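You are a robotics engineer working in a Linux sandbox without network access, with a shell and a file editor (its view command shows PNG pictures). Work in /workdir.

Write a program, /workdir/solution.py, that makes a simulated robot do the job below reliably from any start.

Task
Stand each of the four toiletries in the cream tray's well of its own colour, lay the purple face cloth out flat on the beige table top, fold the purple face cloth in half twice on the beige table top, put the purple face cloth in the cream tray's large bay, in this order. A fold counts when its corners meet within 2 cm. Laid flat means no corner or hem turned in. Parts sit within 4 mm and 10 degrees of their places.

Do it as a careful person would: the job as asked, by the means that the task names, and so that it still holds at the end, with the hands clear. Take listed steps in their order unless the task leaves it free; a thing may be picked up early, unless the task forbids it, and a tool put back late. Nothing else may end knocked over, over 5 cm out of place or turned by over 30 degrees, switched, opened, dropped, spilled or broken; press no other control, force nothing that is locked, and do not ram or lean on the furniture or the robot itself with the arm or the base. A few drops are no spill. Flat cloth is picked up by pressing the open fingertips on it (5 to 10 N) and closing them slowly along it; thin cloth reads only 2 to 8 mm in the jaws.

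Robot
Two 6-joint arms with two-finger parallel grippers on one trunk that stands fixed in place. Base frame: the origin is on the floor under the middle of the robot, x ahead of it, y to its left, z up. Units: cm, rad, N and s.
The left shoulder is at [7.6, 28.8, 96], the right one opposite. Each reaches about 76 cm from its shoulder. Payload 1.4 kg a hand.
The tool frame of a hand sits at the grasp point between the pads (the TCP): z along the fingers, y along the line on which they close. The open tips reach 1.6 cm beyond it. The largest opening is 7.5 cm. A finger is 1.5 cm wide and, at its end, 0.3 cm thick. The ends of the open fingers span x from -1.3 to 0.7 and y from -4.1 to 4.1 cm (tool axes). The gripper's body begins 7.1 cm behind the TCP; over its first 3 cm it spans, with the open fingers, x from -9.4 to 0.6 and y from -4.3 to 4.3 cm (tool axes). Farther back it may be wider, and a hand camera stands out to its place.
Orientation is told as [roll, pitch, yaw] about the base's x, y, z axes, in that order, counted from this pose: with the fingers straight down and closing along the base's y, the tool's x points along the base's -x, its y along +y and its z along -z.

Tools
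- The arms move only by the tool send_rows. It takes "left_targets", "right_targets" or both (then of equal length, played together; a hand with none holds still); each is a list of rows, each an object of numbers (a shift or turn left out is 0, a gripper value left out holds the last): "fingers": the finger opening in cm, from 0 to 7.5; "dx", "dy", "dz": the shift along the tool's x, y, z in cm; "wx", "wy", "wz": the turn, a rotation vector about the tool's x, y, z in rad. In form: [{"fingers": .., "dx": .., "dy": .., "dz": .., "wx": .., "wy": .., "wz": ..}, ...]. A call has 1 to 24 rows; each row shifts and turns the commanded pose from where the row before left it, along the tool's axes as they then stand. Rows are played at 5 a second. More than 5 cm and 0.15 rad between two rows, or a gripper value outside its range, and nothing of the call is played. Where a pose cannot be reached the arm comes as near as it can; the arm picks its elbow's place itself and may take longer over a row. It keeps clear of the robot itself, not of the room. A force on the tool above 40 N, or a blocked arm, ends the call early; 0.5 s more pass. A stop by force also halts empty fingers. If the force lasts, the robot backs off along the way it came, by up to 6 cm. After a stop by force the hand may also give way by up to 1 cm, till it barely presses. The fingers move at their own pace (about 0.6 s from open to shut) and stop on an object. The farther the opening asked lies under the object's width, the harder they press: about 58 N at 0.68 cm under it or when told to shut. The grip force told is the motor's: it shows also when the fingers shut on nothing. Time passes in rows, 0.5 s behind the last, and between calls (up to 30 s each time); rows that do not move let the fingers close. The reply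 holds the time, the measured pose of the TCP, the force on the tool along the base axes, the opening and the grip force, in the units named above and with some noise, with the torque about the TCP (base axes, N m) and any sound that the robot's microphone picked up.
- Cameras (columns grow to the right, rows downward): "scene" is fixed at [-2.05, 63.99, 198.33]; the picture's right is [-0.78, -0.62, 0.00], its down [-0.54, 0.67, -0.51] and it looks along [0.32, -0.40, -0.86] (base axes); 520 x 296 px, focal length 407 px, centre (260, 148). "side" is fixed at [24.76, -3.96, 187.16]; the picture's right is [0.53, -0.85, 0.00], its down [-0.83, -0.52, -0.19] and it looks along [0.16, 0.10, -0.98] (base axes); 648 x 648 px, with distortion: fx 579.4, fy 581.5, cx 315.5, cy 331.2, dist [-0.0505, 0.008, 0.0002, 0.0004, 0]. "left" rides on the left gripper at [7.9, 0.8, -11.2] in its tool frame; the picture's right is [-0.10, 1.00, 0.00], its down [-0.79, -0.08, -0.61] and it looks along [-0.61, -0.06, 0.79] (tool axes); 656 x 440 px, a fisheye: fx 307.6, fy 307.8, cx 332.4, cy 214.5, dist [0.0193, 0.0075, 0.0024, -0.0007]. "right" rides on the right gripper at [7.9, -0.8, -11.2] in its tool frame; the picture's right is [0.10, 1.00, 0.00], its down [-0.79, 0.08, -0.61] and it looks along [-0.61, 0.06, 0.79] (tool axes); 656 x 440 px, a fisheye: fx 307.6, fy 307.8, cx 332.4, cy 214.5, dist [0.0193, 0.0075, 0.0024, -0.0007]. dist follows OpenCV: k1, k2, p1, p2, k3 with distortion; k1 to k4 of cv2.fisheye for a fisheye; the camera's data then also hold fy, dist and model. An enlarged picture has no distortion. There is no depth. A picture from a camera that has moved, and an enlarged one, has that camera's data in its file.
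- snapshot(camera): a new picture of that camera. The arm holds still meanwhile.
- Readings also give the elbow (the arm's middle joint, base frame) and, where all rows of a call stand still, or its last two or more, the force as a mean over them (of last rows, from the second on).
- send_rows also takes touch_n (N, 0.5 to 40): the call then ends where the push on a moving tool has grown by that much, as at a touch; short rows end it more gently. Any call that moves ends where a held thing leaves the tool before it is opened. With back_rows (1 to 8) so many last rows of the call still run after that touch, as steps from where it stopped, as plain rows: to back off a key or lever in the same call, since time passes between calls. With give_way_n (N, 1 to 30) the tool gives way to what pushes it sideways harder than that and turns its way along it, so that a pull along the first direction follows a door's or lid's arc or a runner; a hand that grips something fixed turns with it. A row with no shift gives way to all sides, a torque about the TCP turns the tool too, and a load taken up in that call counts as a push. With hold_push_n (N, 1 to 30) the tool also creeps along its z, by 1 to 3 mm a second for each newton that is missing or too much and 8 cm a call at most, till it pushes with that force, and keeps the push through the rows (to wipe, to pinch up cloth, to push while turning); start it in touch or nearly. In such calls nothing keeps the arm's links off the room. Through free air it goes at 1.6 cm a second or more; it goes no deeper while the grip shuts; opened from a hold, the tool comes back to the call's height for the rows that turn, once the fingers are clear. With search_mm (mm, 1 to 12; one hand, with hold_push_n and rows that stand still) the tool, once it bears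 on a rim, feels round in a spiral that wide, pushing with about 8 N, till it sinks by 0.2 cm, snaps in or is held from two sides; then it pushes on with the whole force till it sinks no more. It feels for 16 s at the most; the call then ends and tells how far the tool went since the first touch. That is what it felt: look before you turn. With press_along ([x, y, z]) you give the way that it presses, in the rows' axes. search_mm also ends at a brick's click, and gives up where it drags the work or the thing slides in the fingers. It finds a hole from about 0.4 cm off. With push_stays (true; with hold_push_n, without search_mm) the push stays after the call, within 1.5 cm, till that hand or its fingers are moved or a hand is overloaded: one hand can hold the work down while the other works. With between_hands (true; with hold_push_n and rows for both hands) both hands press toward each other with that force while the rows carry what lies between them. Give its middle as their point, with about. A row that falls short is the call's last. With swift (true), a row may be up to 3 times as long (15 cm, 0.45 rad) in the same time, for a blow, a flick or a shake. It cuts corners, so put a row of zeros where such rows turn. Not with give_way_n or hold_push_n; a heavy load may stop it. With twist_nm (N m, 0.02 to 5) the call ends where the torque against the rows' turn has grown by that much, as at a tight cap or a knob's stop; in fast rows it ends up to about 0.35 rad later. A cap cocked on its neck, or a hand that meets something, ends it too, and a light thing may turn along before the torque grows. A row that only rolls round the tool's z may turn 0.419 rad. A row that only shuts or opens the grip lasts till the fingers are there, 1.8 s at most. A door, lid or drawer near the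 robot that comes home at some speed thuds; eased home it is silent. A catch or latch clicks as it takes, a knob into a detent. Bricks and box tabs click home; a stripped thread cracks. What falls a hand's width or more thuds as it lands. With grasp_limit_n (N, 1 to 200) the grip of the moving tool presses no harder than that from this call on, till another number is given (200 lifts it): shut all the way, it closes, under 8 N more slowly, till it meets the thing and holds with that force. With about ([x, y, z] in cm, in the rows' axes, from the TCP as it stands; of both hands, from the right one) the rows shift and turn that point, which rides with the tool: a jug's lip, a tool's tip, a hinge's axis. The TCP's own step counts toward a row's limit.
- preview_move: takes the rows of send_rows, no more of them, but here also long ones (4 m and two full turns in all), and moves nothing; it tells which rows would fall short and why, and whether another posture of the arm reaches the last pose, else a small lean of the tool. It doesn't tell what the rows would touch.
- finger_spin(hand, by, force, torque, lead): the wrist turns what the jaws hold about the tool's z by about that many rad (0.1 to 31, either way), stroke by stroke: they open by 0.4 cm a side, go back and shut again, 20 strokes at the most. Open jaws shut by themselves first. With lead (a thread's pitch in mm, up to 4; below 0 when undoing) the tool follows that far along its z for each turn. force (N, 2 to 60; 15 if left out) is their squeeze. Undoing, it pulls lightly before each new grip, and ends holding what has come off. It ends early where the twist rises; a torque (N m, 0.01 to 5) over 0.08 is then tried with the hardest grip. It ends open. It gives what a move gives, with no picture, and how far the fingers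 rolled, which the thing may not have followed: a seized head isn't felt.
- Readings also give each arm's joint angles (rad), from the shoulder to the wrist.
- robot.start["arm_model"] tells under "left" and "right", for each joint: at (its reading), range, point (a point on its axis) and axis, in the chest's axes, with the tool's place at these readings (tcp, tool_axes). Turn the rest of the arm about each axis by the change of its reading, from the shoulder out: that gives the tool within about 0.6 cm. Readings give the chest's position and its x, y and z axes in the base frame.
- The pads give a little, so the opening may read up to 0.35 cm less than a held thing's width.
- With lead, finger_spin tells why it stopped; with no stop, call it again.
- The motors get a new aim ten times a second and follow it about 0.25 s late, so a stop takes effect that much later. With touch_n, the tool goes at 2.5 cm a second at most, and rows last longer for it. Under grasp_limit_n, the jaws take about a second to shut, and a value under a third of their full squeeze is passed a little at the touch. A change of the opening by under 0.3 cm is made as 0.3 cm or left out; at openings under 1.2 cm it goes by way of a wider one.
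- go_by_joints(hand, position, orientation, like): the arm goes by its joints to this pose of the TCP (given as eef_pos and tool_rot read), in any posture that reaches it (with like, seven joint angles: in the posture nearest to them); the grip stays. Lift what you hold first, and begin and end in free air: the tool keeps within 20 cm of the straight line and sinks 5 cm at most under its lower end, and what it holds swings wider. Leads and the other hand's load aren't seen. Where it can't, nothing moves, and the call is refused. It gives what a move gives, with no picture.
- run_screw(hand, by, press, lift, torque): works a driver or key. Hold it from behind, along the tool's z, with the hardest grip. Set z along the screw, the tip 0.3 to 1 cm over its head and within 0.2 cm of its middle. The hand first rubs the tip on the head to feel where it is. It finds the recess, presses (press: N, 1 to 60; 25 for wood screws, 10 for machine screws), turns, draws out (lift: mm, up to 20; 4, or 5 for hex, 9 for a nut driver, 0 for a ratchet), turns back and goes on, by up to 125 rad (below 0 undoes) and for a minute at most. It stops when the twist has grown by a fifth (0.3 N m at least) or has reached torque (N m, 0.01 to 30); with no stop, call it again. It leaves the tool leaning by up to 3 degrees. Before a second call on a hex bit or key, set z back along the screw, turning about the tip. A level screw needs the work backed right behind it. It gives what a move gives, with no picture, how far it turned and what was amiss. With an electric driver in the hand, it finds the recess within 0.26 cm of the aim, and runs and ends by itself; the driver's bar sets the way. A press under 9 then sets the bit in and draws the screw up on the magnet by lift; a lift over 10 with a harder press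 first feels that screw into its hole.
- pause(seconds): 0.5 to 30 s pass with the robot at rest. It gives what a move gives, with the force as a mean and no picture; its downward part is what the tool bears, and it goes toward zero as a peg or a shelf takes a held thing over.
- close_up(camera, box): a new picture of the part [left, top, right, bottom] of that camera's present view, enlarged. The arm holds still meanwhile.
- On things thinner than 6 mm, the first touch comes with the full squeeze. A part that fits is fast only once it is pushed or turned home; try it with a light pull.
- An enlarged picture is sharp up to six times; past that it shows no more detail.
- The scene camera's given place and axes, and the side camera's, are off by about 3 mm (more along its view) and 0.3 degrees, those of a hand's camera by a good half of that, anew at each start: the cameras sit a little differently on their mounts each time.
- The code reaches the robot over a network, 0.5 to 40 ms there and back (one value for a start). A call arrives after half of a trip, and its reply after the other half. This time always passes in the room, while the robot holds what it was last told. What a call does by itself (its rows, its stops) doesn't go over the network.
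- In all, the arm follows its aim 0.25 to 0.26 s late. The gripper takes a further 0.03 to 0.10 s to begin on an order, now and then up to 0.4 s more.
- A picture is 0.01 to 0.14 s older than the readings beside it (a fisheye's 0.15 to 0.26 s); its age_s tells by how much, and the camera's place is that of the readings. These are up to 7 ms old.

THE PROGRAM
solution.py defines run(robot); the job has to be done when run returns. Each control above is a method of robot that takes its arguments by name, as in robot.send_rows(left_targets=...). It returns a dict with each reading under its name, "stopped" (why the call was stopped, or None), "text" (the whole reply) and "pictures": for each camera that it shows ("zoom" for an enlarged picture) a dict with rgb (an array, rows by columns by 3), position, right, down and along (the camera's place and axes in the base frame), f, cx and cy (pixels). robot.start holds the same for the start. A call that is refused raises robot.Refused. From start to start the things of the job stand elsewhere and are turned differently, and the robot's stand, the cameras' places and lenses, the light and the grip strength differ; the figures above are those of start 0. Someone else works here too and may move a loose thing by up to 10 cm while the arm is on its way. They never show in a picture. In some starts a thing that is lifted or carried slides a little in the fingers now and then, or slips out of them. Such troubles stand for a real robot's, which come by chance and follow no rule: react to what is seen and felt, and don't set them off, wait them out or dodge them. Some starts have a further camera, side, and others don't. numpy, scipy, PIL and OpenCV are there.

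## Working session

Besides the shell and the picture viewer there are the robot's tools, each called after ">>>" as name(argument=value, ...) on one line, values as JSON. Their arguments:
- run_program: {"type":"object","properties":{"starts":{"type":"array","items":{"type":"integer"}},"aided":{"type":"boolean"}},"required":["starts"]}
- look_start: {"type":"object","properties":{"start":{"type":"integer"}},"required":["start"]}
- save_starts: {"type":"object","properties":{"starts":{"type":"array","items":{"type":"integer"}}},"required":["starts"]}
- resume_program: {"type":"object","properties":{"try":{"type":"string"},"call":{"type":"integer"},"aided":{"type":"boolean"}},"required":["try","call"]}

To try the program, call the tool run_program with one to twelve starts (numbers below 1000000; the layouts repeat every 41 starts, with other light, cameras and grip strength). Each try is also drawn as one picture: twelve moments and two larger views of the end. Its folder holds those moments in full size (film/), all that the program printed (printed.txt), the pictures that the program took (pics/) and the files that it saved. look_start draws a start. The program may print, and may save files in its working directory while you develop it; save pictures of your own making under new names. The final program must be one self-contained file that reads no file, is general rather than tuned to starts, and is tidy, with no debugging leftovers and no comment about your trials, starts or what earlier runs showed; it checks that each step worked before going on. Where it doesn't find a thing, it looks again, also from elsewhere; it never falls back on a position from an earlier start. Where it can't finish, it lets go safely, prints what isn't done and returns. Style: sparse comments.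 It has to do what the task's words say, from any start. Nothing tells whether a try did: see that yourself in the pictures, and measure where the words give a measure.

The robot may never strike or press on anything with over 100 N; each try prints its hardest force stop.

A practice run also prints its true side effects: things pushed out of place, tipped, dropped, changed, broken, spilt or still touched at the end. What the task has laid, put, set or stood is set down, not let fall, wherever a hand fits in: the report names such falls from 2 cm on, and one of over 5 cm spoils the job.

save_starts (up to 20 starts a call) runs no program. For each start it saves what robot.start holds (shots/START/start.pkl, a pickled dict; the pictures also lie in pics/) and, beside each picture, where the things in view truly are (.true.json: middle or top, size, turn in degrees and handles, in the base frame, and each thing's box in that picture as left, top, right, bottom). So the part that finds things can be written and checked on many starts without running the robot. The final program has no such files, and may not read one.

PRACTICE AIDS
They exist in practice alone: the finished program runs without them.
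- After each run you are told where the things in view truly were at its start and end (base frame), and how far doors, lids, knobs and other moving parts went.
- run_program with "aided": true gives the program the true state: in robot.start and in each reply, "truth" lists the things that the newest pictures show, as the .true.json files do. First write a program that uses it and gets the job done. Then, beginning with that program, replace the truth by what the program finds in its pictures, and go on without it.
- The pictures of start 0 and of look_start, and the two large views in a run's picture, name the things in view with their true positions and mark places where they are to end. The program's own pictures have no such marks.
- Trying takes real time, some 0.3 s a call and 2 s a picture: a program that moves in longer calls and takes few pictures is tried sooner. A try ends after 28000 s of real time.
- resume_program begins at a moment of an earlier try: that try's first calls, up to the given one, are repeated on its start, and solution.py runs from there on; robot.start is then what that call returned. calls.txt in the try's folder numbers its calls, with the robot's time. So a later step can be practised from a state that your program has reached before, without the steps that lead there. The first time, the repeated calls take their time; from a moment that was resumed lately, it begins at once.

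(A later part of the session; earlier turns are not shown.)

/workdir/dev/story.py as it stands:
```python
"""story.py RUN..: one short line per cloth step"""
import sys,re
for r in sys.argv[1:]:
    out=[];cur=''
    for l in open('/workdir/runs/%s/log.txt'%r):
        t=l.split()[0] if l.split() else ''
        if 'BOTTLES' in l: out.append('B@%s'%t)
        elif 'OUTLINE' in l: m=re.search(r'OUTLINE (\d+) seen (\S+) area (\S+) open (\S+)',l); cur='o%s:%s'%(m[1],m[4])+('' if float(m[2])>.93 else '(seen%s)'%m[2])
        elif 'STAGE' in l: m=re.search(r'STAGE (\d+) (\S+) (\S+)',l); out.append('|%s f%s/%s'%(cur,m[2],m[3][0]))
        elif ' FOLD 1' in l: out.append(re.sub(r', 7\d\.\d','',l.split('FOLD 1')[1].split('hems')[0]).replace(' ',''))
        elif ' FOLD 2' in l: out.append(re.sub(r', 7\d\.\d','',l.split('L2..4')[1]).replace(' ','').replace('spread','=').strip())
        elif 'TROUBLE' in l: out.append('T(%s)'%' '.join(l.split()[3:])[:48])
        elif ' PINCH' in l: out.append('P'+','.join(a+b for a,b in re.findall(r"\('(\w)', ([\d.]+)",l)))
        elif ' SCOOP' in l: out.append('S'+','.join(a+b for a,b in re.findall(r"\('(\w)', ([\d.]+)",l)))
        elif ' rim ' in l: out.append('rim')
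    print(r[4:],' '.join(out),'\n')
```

```bash
cd /workdir; cat src/k_fold.py; cat src/l_job.py
```

```text
def near_and_far(corners):
    """A rectangle's corners as [[near left, near right], [far left, far right]]."""
    pairs = corners[np.argsort(corners[:, 0])].reshape(2, 2, 2)
    return np.array([pair[np.argsort(-pair[:, 1])] for pair in pairs])


class Folder:
    """Folds the flat cloth toward the robot, then sideways, and carries it to the bay."""
    INSET, WIDE = 2.3, 3.75
    # The second fold shortens the outer layer. The first makes up for half of that by pinching askew, which shifts its layers sideways.
    TWIST, OFFSETS = rad([-20, 20]), (-0.7, -0.85)
    HANG = [(-19, 91.5), (-12.5, 84.7), (-7, 79.7), (-2, 76.7), (0, 76.0)]
    # The second fold: its radius, its distance from the lower hems when the hems meet, and the fingertips' last height.
    RADIUS, LOWER, LAST = 1.9, 15.05, 76.8
    GRIP, BEFORE = 7.2, 6.0
    ARCH = [(0.05, 77.2), (0.2, 81.5), (0.4, 85), (0.58, 86), (0.78, 84.5), (0.92, 81.5), (1, LAST + 2.5)]
    LIFT = [(0.5, 78), (2, 83), (4, 90)]
    LAY = [(7, 89.4), (6, 84.4), (3, 80), (1, 77.4), (0, 76.2)]

    def __init__(self, hands):
        self.hands, self.bot, self.world = hands, hands.bot, hands.world

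    def first_fold_plan(self, outline, place):
        """({arm: (place to pinch, tool axes)}, the cloth's corners, the fold's last pose, the side to lift next);
        None if the cloth lies unhandily."""
        hands, corners = self.hands, near_and_far(outline.box()[0])
        middles = corners.mean(0)
        ahead, half = -left_of(unit(middles[0] - middles[1])), norm(middles[0] - middles[1]) / 2 - self.INSET
        plans = []
        for x, side in itertools.product((45.5, 44.0, 42.5, 48.0, 50.5), (0, 1)):
            if side == 0 and any(plan[0] < 3 for plan in plans):
                break
            end, closing, options = np.array([x, place[1], 0.0]), bearing(ahead) + self.TWIST[side], []
            for arm, outward in zip(self.bot.arms, (1, -1)):
                xy = middles.mean(0) + outward * half * left_of(ahead) + self.OFFSETS[0] * ahead
                options.append([])
                for face in (1, -1):
                    cost = hands.leans(arm, xy, toward(closing), face, [(0, 74.5, 0, self.WIDE), (0, 81, 0, self.WIDE)])
                    cost += hands.leans(arm, placed(end, [0, outward * half]), toward(end[2]), face, [(s, z, 0, self.WIDE) for s, z in self.HANG[::2]])
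                    options[-1] += [(c, xy, tool(closing + face * np.pi / 2, lean)) for c, lean in zip(cost, LEANS) if np.isfinite(c)]
            for pair in sorted(itertools.product(*options), key=lambda pair: pair[0][0] + pair[1][0]):
                spots = {arm: option[1:] for arm, option in zip(self.bot.arms, pair)}
                if hands.apart({arm: by_tip(lifted(xy, 75), R) for arm, (xy, R) in spots.items()}) > 4.0:
                    folded = placed(end, np.array([[-14, 14.7], [-14, -14.7], [1, -14.7], [1, 14.7]]))
                    cost = min((plan[0] for plan in self.second_fold_plans(folded, side)), default=9)
                    plans.append((cost + 0.2 * (pair[0][0] + pair[1][0]), spots, corners, end, side))
                    break
        return min(plans, key=lambda plan: plan[0])[1:] if plans else None

    def mismatch(self, corners):
        """How each near corner would lie beyond and left of its far corner, folded about the line between the hands."""
        along, shifts = unit((self.bot.left.tip - self.bot.right.tip)[:2]), []
        for k, arm in enumerate(self.bot.arms):
            close, middle = Outline([self.bot.look(arm)], arm.tip, 20), corners[:, k].mean(0)
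            near, far = (close.nearest(middle + 0.87 * (xy - middle), 3.5) if close.found else None for xy in corners[:, k])
            shifts.append([(2 * arm.tip[:2] - near.at - far.at) @ left_of(along), (near.at - far.at) @ along] if near and far else [np.nan] * 2)
        return np.array(shifts)

    def pinch_middle(self, spots, corners, side):
        bot, hands = self.bot, self.hands
        ahead = unit((corners[1] - corners[0]).sum(0))
        for attempt in range(6):
            trace('mid', bot, spots, ahead)
            empty = hands.close_on(spots, self.WIDE)
            trace('mid', bot, spots, ahead)
            if not empty:
                bot.play({arm: [by_tip(lifted(xy, 76.0), R)] for arm, (xy, R) in spots.items()}, step=1.5, rest=2)
                shifts = self.mismatch(corners)
                trace('tent', bot, shifts)
                if attempt >= 2 and min(arm.opening for arm in spots) > hands.EMPTY:
                    return
            hands.smooth_out(spots, self.WIDE)
        raise Trouble('the fingers catch no cloth')

    def first_fold(self, spots, corners, end, side):
        """Lifts the cloth by the middles of two hems, so that it hangs double, and lays it down so."""
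        bot, hands = self.bot, self.hands
        ahead, views = unit((corners[1] - corners[0]).sum(0)), hands.hover(spots)
        for k, arm in enumerate(bot.arms):
            (near, far), inward = corners[:, k], (2 * k - 1) * left_of(ahead)
            shifts = [hem_shift(views[arm], xy, way) for xy, way in ((near + 5.5 * inward, ahead), (far + 5.5 * inward, -ahead), ((near + far) / 2, inward))]
            a, b, c = (shift or 0.0 for shift in shifts)
            trace('middle', bot, arm.name, shifts)
            if shifts.count(None) > 1 or abs(a + b) > 1.5:
                raise Trouble('the cloth has shifted')
            spots[arm] = (near + far) / 2 + ((a - b) / 2 + self.OFFSETS[k != side]) * ahead + (c + self.INSET) * inward, spots[arm][1]
        self.pinch_middle(spots, corners, side)
        start = np.r_[(bot.left.tip + bot.right.tip)[:2] / 2, bearing(bot.left.tip - bot.right.tip) - np.pi / 2]
        half = norm(bot.left.tip - bot.right.tip) / 2 + 0.2

        def through(stops):
            return {arm: [by_tip(lifted(placed(pose, [s, outward * half]), z), turn((pose[2] - start[2] - self.TWIST[side]) * UP) @ spots[arm][1])
                          for pose, s, z in stops] for arm, outward in zip(bot.arms, (1, -1))}

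        hands.carry(through([(start, 0, 78), (start, 0, self.HANG[0][1]), (end, *self.HANG[0])]), rest=3)
        hands.carry(through([(end, *stop) for stop in self.HANG[1:]]), 2.0, rest=1)
        bot.grip(bot.arms, 5.0)
        bot.rise({arm: arm.pose[0][2] + 7 for arm in bot.arms}, step=2.5)

    def second_fold_plans(self, corners, side):
        """(cost, arm, place on the hem to lift, way to the other hem, that hem's corners, tool axes), the best first."""
        hands, plans = self.hands, []
        start, end = near_and_far(corners).transpose(1, 0, 2)[[side, 1 - side]]
        scoop = hands.SCOOPS[2]
        edge, way = start[0] + self.GRIP * unit(start[1] - start[0]), unit((end - start).sum(0))
        for arm in self.bot.arms:
            for cost, R in hands.edge_axes(arm, [(edge + scoop.start * way, way)], scoop.opening, scoop.rolls[0]):
                last = hands.reaching(arm, lifted(end.mean(0) - 3 * way, 76.8), facing(R))
                if last and math.cos(facing(R)) > 0 and arm.room(*last, 6.0) > 0.2:
                    plans.append((cost + math.acos(min(-last[1][2, 2], 1)), arm, edge, way, end, R))
        stowing = self.stow_plans(np.r_[end, ((start + end) / 2)[::-1]], end[0]) if plans else []
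        return sorted([(cost + (0.5 * stowing[0][0] if stowing else 3), *rest) for cost, *rest in plans], key=lambda plan: plan[0])

    def second_fold(self, plan):
        """Carries one short hem over to the other in an arch, and comes again till the fold lies midway."""
        bot, hands = self.bot, self.hands
        _, arm, edge, way, end, R = plan
        bot.make_way(arm, edge, end[0])
        hands.scoop(arm, edge, way, R, 2)
        start, yaw, along = arm.tip[:2], facing(arm.pose[1]), unit(end[1] - end[0])
        goal, arch = end[0] + self.GRIP * along - self.BEFORE * way, self.ARCH

        def through(stops):
            return {arm: [hands.carrying(arm, lifted(start + t * (goal - start), z), yaw) for t, z in stops]}

        hem = 0.0
        for attempt in range(4):
            hands.carry(through(arch), rest=2)
            seen = hem_and_fold(bot.look(arm), end[0], -way, along, self.RADIUS)
            if seen is None:
                break
            hem = hem if attempt else seen[0]
            excess = np.clip(seen[1] - hem - self.LOWER, -2, ((end[0] - goal) @ way - 3.0) / 1.5)
            trace('lower', bot, {arm: seen[1] - hem}, {arm: (arm.tip[:2] - end[0]) @ -way}, seen[0])
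            if -0.45 < excess < 0.25 or attempt == 3:
                break
            goal = goal + 1.5 * excess * way
            arch = [(0.85, 82), (0.6, 85), *self.ARCH[2:]] if excess < 0 else self.ARCH[-2:]
        hands.carry(through([(1, self.LAST)]), rest=1)
        hands.slip_out(arm, 3 * way, 6.0)

    def stow_plans(self, corners, open_corner):
        """(cost, arm, place on an open hem, inward, tool axes, the same for the bay with the hand's roll there), the best first."""
        hands, kit, plans = self.hands, self.world.pose('kit'), []
        start, finish, opening, rolls, _ = hands.SCOOPS[4]
        k, centre, bay = norm(corners - open_corner).argmin(), corners.mean(0), placed(kit, [BAY_X, 0])
        arms = [arm for arm in self.bot.arms if norm(bay - arm.kin.base) < 62]
        for arm, j, side in itertools.product(arms, (k - 1, (k + 1) % 4), (1, -1)):
            along = unit(corners[j] - corners[k])
            edge = corners[k] + 6.5 * along
            inward = left_of(along) * np.sign(left_of(along) @ (centre - edge))
            stops = [(start, z, rolls[0], opening) for z in (75.5, 81)] + [(finish + s, z, rolls[1], 1) for s, z in self.LIFT]
            taking = hands.leans(arm, edge, inward, side, stops)
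            for quarter, roll in itertools.product((1, -1), rad([30, 20, 10])) if np.isfinite(taking).any() else ():
                body = toward(kit[2] + quarter * np.pi / 2)
                end = bay - 1.3 * body - (centre - edge) @ left_of(inward) * left_of(body)
                laying = hands.leans(arm, end, body, side, [(s, z, roll, 3) for s, z in self.LAY[::2] + [(-6, 76.6), (-6, 81)]])
                cost = taking[:, None] + laying + np.abs(LEANS[:, None] - LEANS) + 3 * (rad(30) - roll) + 0.5 * (abs(inward[0]) < 0.7)
                if np.isfinite(cost.min()):
                    R, bay_R = (tool(bearing(way) + side * np.pi / 2, LEANS[i]) for way, i in zip((inward, body), divmod(cost.argmin(), len(LEANS))))
                    plans.append((cost.min(), arm, edge, inward, R, end, body, rolled(bay_R, body, roll)))
        return sorted(plans, key=lambda plan: plan[0])

    def stow(self, plan):
        """Carries the stack by an open hem, lays it out along the bay and strokes that hem flat."""
        bot, hands, kit = self.bot, self.hands, self.world.pose('kit')
        _, arm, edge, inward, R, end, body, bay_R = plan

        def along(xy, way, axes, stops):
            return [by_tip(lifted(xy + s * way, z), axes) for s, z in stops]

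        bot.make_way(arm, edge, end)
        hands.scoop(arm, edge, inward, R, 4)
        lift = along(arm.tip[:2], inward, rolled(R, inward, hands.SCOOPS[4].rolls[1]), self.LIFT)
        up, down = (arm.column(arm.kin.inverse(*pose)[0], np.array([95, 98, 101])) for pose in (lift[-1], *along(end, body, bay_R, self.LAY[:1])))
        over = np.linspace(up[-1], down[-1], 12)
        hands.carry({arm: lift + list(zip(*arm.kin.forward(np.r_[up[:-1], over])[:2]))}, 3.0, 2)
        bot.look(arm)
        moved = self.world.pose('kit')
        shift, turned = placed(moved, within(kit, end)) - end, wrap(moved[2] - kit[2])
        end, body, bay_R = end + shift, toward(bearing(body) + turned), turn(turned * UP) @ bay_R
        down = [(p + lifted(shift, 0), axes) for p, axes in zip(*arm.kin.forward(down[::-1])[:2])]
        hands.carry({arm: down + along(end, body, bay_R, self.LAY)}, 2.0, 1)
        trace('laid', bot, {arm: end})
        hands.slip_out(arm, -3 * body, 5.0)


class RedTray:
    """Slides the emptied red tray out of the cloth's way, and back."""

    def __init__(self, hands):
        self.hands, self.bot, self.world = hands, hands.bot, hands.world
        self.home, self.slides = None, 0

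    def make_room(self, outline):
        """Slides the tray toward the table's edge or along it, if the cloth's place gains by that; tells whether it did."""
        world = self.world
        if 'red' not in world.known or self.slides > 5:
            return False
        pose = world.pose('red')
        self.home = pose if self.home is None else self.home
        score, square = best_place(self.bot, pose)[0], pose[2] - wrap(pose[2], np.pi / 2)
        limit = min(world.pose('table')[1] - TABLE_SIZE[1] / 2 + 4.8, pose[1])
        goals = [[pose[0], y, square] for y in np.linspace(pose[1], limit, 6)[1:]] + [[x, pose[1], square] for x in (64, 67)]
        gains = [(best_place(self.bot, goal)[0] - score - 0.015 * norm(goal - pose), goal) for goal in np.array(goals)
                 if all(box_distance(within(at, outline.ring), RED_HALF).min() > 0 for at in np.linspace(pose, goal, 8)[1:]) and self.grips(goal)]
        gain, goal = max(gains, key=lambda g: g[0], default=(0, None))
        if gain > 0.45:
            self.slides += 1
            self.slide(goal)
        return gain > 0.45

    def put_back(self):
        """True once the tray is seen where it stood."""
        if self.home is None:
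            return True
        self.bot.watch({self.bot.right: self.world.pose('red')[:2]})
        pose = self.world.pose('red')
        if norm(pose[:2] - self.home[:2]) < 2.0 and abs(wrap(pose[2] - self.home[2], np.pi / 2)) < 0.2:
            return True
        self.slide(self.home)
        return False

    def grips(self, goal):
        """(cost, place on the rim, tool axes) for each grip that can slide the tray to `goal`."""
        world, options = self.world, []
        for outward in circle(4):
            rim = outward * (RED_HALF - 0.25)
            spots = [(placed(at, rim), at[:2] - placed(at, outward)) for at in (world.pose('red'), goal)]
            if min(world.on_table(xy) for xy, _ in spots) > 3:
                options += [(cost + 0.5 * spots[0][1][1], rim, R) for cost, R in self.hands.edge_axes(self.bot.right, spots, 3.0, ignore=['red'])]
        return options

    def slide(self, goal):
        bot, hands, world, arm = self.bot, self.hands, self.world, self.bot.right
        pose = world.pose('red')
        goal = np.r_[goal[:2], pose[2] + wrap(goal[2] - pose[2], np.pi / 2)]
        _, rim, R = min(self.grips(goal), key=lambda option: option[0], default=[None] * 3)
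        if rim is None:
            raise Trouble('the red tray cannot be gripped')
        view = hands.hover({arm: (placed(pose, rim), R)})[arm]
        seen = world.pose('red')
        if norm(seen[:2] - pose[:2]) > 2 or abs(seen[2] - pose[2]) > 0.2:
            raise Trouble('the red tray has moved')
        xy = placed(seen, rim)
        bot.play({arm: [by_tip(lifted(xy, z), R) for z in (77.5, 75.5, 74.5)]}, step=2.0, fingers=3.0, rest=1)
        bot.grip([arm], 0.0)
        trace('rim', bot, arm.opening, arm.tip, xy, view.confirms)
        if not 0.1 < arm.opening < 1.2:
            raise Trouble('the fingers missed the red tray')
        grip, z = within(seen, arm.tip), arm.tip[2] + 0.15
        way = [by_tip(lifted(placed(at, grip), z), turn((at[2] - seen[2]) * UP) @ R) for at in np.linspace(seen, goal, 6)[1:]]
        bot.play({arm: way}, step=1.5, rest=2)
        world.put('red', goal)
        hands.release([arm])
        bot.look(arm)


class Cloth:
    """Takes the cloth from flat over the two folds into the bay, and starts over where a look shows a step has failed."""

    def __init__(self, bot, centre):
        self.bot, self.world, self.hands = bot, bot.world, ClothHands(bot)
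        self.flattener, self.folder, self.tray = Flattener(self.hands), Folder(self.hands), RedTray(self.hands)
        self.centre = centre
        self.folds, self.side, self.open_corners = 0, 0, np.zeros((0, 2))
        self.stowed, self.busy, self.nudges = False, False, 0

    def look(self):
        z = FLOOR_Z + 1.5 if self.stowed else TABLE_Z + 0.3
        outline = None if self.centre is None else self.hands.observe(self.centre, z)
        views = self.bot.scan()
        while outline is None:
            view = next(views, None)
            if view is None:
                raise Hopeless('the cloth is not found')
            glimpse = Outline([view], view.origin, 60)
            if glimpse.found:
                outline = self.hands.observe(glimpse.centre, z)
        self.centre = outline.centre
        return outline

    @staticmethod
    def folds_shown(outline):
        """How often the cloth is folded in half, if its outline is a clean rectangle of such a size; else None."""
        corners, gaps = outline.box()
        lengths = np.sort(norm(corners - np.roll(corners, 1, 0)))
        whole, half = np.abs(lengths - CLOTH_SIDE) < 1.5, np.abs(lengths - CLOTH_SIDE / 2 - 0.9) < 2.2
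        trace('shape', None, lengths, gaps, outline.area / CLOTH_SIDE ** 2)
        if whole.all() and gaps.max() < 0.9 and outline.area > 0.95 * CLOTH_SIDE ** 2:
            return 0
        if half[:2].all() and np.abs(lengths[2:] - CLOTH_SIDE - 0.8).max() < 2.2 and gaps.max() < 2.0:
            return 1
        return 2 if half.all() and gaps.max() < 2.4 else None

    def in_bay(self, outline):
        local = within(self.world.pose('kit'), outline.centre) - [BAY_X, 0]
        return abs(local[0]) < 5 and abs(local[1]) < 10

    def inspect(self, outline):
        corners = outline.box()[0]
        spots = []
        for xy in self.open_corners:
            k = norm(corners - xy).argmin()
            spots.append((corners[k], unit(unit(corners[k] - corners[k - 1]) + unit(corners[k] - corners[k - 3]))))
        try:
            self.hands.peek(spots)
        except Trouble:
            pass
        return True

    def settle_in_bay(self, outline):
        """True if the stack is clear of the bay's walls; else slides it toward the middle."""
        kit = self.world.pose('kit')
        local = within(kit, outline.ring) - [BAY_X, 0]
        low, high = np.percentile(local, [3, 97], axis=0)
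        over = np.maximum(high, -low) - BAY_HALF
        trace('bay', None, low, high)
        if over.max() < 0.3 or self.nudges == 3:
            return self.inspect(outline)
        self.nudges += 1
        self.hands.slide(outline.centre, placed(kit, -np.clip((low + high) / 2, -3, 3) * (over > -1)) - kit[:2], FLOOR_Z + 2.4)
        return False

    def fold_once(self, outline, place):
        plan = self.folder.first_fold_plan(outline, place)
        if plan:
            end, self.side = plan[2:]
            self.folds, self.open_corners = 1, placed(end, np.array([[-14, 14.7], [-14, -14.7]]))
            self.folder.first_fold(*plan)
            self.centre = placed(end, [-7, 0])
        return plan

    def fold_twice(self, outline):
        corners = outline.box()[0]
        plans = self.folder.second_fold_plans(corners, self.side) or self.folder.second_fold_plans(corners, 1 - self.side)
        if plans:
            end = plans[0][4]
            self.folder.second_fold(plans[0])
            self.folds, self.open_corners, self.centre = 2, end[:1], (outline.centre + end.mean(0)) / 2
        return plans

    def stow(self, outline):
        plans = self.folder.stow_plans(outline.box()[0], self.open_corners[0])
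        if plans:
            self.folder.stow(plans[0])
            _, _, edge, inward, _, end, body, _ = plans[0]
            self.open_corners = placed(np.r_[end - 6.5 * body, bearing(body)], within(np.r_[edge, bearing(inward)], self.open_corners))
            self.stowed, self.centre = True, placed(self.world.pose('kit'), [BAY_X, 0])
        return plans

    def step(self):
        """Does the next thing; True once the cloth lies folded in the bay."""
        self.hands.setbacks += self.busy
        self.busy = True
        self.hands.let_go()
        if self.hands.setbacks % 3 == 2:
            self.bot.park(*self.bot.arms)
        done = self.advance(self.look())
        self.busy, self.hands.setbacks = False, 0
        return done

    def advance(self, outline):
        shown = self.folds_shown(outline)
        self.folds *= outline.area < 0.75 * CLOTH_SIDE ** 2
        trace('stage', self.bot, self.folds, shown, self.side)
        self.stowed = self.in_bay(outline)
        if self.stowed and self.folds == 2:
            return self.settle_in_bay(outline)
        if not self.folds and self.tray.make_room(outline):
            return False
        place = best_place(self.bot, self.world.pose('red') if 'red' in self.world.known else None)[1]
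        if shown == 0 and self.fold_once(outline, place):
            return False
        if shown == 1 and self.folds and self.fold_twice(outline):
            return False
        if shown == 2 and self.folds == 2 and self.inspect(outline) and self.stow(outline):
            return False
        if self.folds:
            self.flattener.begin(self.open_corners)
        layered, self.folds = shown or self.folds * (outline.area < 0.62 * CLOTH_SIDE ** 2 / max(self.folds, 1)), 0
        self.centre = self.flattener.advance(outline, place, layered)
        return False


def persist(step, tries):
    """Repeats a step till it gets through and reports nothing left to do."""
    for _ in range(tries):
        try:
            if step() is not False:
                return True
        except (Trouble, ValueError, IndexError, np.linalg.LinAlgError) as trouble:
            trace('trouble', None, trouble)
        except Hopeless as reason:
            print(reason)
            break
    return False
```

```bash
cd /workdir; python3 dev/story.py $(ls runs | grep ^069) | cut -c1-1500
```

```text
start211 |o1:0.36 f0/N Pr0.41 T(the cloth has left the fingers) |o3:0.36 f0/N Pr0.62 |o5:0.5 f0/N Pl0.38,r0.34 |o8:0.99 f0/0 Pl0.35,r0.31 Pl0.36,r0.34 Pl0.41,r0.38 |o9:0.54 f1/1 [[-1.5,-0.7],[-1.7,-0.5]] Sl0.62 |o10:0.27 f2/2 [[-1.7,0.4],[-1.3,1.0],[-0.8,-1.0]]=2.1 Sl0.9 |o13:0.26 f2/2 [[-2.0,1.1],[-1.6,1.7],[-1.4,0.1]]=2.3 

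start215 |o1:0.4 f0/N Pl0.13,r0.73 Pl0.0 Pl0.37 |o6:0.99 f0/0 Pl0.37,r0.77 Pl0.35,r0.35 Pl0.37,r0.35 |o7:0.5 f1/1 [[-4.0,0.8],[-3.6,0.3]] Sr0.79 |o8:0.26 f2/2 [[-4.2,0.7],[-3.3,2.0],[-1.9,-0.9]]=4.3 Sl1.1 |o11:0.26 f2/N [[-2.8,0.2],[-4.3,1.9],[-5.3,-1.5]]=5.5 

start216 |o1:0.38 f0/N Pr0.0 Pr0.31 |o4:0.5 f0/N Pl0.47,r0.31 |o7:0.99 f0/N Pl0.39,r0.23 |o10:1.0 f0/0 Pl0.0,r0.39 Pl0.39,r0.35 Pl0.55,r0.43 |o11:0.54 f1/N [[-1.4,-3.3],[3.3,-3.0]] Pl0.78,r0.78 |o14:0.52 f0/N Pl0.74 |o16:0.53 f0/N Pl0.51,r0.82 |o19:0.53 f0/N Pl0.55,r0.55 

start217 |o1:0.39 f0/N Pl0.47 |o3:0.5 f0/N Pl0.47 |o5:0.5 f0/N Pl0.27 |o7:0.46 f0/N Pl0.7,r0.35 |o10:0.95 f0/N Pl0.39,r0.23 |o13:1.0 f0/0 Pl0.47,r0.47 Pl0.74,r0.7 Pl0.7,r0.66 |o14:0.5 f1/1 [[-1.1,0.6],[2.2,0.5]] Sl0.66 |o15:0.27 f2/2 [[-1.0,0.6],[1.5,0.5],[-1.3,-1.0]]=3.2 Sl0.86 |o17:0.25 f2/N [[-0.3,-0.5],[-1.2,2.1],[0.4,-0.5]]=3.1 

start233 |o1:0.34 f0/N Pr0.24 |o3:0.69 f0/N Pl0.48,r0.58 |o6:0.98 f0/0 Pl0.58,r0.54 Pl0.44,r0.44 Pl0.65,r0.68 |o7:0.51 f1/N [[-2.2,1.6],[-3.4,2.0]] Pl0.85 |o9:0.5 f0/N Pl0.51,r0.44 |o12:0.48 f0/N Pl0.37,r0.44 |o16:0.47 f0/N Pl0.37,r0.61 |o19:0.51 f0/N Pr0.48 |o21:0.34 f0/N Pl0.37,r0.71 

start234 |o1:0.35 f0/N Pl0.36 |o3:0.55 f0/N Pl0.61,r0.23 |o6:0.99 f0/0 Pl0.42,r0.32 Pl0.36,r0.42 Pl0.36,r0.38 |o7:0.52 f1/1 [[-0.8,0.2],[-0.9,-0.4]] Sl0.78 |o8:0.28 f2/2 [[-1.0,0.4],[0.4,1.4],[-0.1,-1.7]]=3.1 Sl0.82 |o10:0.23 f2/N [[-1.5,-3.1],[-0.1,-4.0],[1.0,-0.2]]=4.0 

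start236 |o1:0.37 f0/N Pl0.3,r0.62 |o4:0.93 f0/N Pl0.3,r0.38 |o7:1.0 f0/0 Pl0.46,r0.38 Pl0.43,r0.49 Pl0.76,r0.43 |o8:0.51 f1/1 [[-1.0,-1.5],[-1.1,-1.7]] Sl0.43 |o9:0.28 f2/2 [[-1.1,1.7],[-0.4,0.7],[0.5,0.4]]=2.1 Sl0.89 |o11:0.27 f2/N [[9.3,-0.4],[8.8,-0.8],[8.4,-0.8]]=9.3 

start238 |o1:0.33 f0/N Pl0.26,r0.18 |o4:0.98 f0/0 Pl0.55,r0.65 Pl0.75,r0.65 Pl0.62,r0.44 |o5:0.53 f1/N [[-0.5,-3.1],[1.4,-2.9]] Pl0.65 |o7:0.52 f0/1 Pl0.31,r0.39 |o10:0.51 f0/N Pl0.39,r0.42 |o14:0.89 f0/N Pl0.29,r0.55 |o17:1.0 f0/0 Pl0.44,r0.62 Pl0.78,r0.62 Pl0.44,r0.6 |o18:0.5 f1/1 [[-0.5,-1.0],[0.2,-1.1]] Sl0.6 |o19:0.28 f2/2 [[0.1,1.1],[0.2,1.3],[-0.1,0.2]]=1.3 Sl1.14 |o21:0.25 f2/2 [[1.6,-1.4],[1.8,-1.9],[1.8,-1.0]]=2.6 

start239 |o1:0.37 f0/N Pr0.65 |o3:0.56 f0/N Pl0.0,r0.33 Pl0.63 |o8:0.87 f0/N T(the cloth has shifted) |o9:0.87 f0/N T(a hand falls short: row 1 (row 1: the arm would ) |o10:0.87 f0/N T(the cloth has shifted) |o11:0.87 f0/N T(the cloth has shifted) |o12:0.87 f0/N Pr0.54 |o14:0.32 f0/N Pl0.31,r0.37 T(stopped on the way: stopped in row 10 (left hand) |o18:0.5 f0/N Pl0.37 |o20:0.36 f0/N Pl0.31,r0.1 Pr0.35 |o25:0.52 f0/N Pl0.0,r0.33 Pl0.0 Pl0.55 

start240 |o1:0.4 f0/N Pr0.55 |o3:0.67 f0/N Pl0.57,r0.47 |o6:1.0 f0/0 Pl0.39,r0.39 Pl0.39,r0.39 Pl0.39,r0.44 |o7:0.47 f1/N [[-4.8,-2.2],[-3.9,-2.3]] Pl0.36,r0.39 |o10:0.98 f0/0 Pl0.39,r0.36 Pl0.42,r0.42 Pl0.55,r0.44 |o11:0.5 f1/1 [[-2.6,-1.3],[-2.9,-1.5]] Sl0.65 |o12:0.26 f2/2 [[-2.8,1.5],[-3.2,1.2],[3.4,-1.2]]=7.0 Sl1.3 |o14:0.24 f2/N [[-2.7,1.9],[-4.6,2.2],[-0.8,0.5,80.3]]=5.1 

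start241 |o1:0.33 f0/N Pr0.45 |o3:0.58 f0/N Pl0.51,r0.54 |o6:0.99 f0/0 Pl0.51,r0.7 Pl0.51,r0.67 Pl0.51,r0.83 |o7:0.52 f1/N [[-0.5,3.0],[-1.6,3.3]] Pl0.64 |o9:0.49 f0/N Pl0.58,r0.38 T(the cloth has left the fingers) |o12:0.49 f0/N Pl0.29,r0.42 |o15:0.93 f0/N Pl0.26,r0.26 |o18:1.0 f0/0 Pl0.61,r0.67 Pl0.42,r0.58 Pl0.64,r0.7 |o19:0.52 f1/1 [[-0.1,1.9],[-0.3,1.6]] Sr0.7 |o20:0.28 f2/2 [[-0.4,1.9],[2.3,2.6],[2.1,2.3]]=3.5 Sl1.09 |o23:0.25 f2/2 [[-1.7,1.6],[0.6,3.1],[-0.1,2.6]]=3.2 
```

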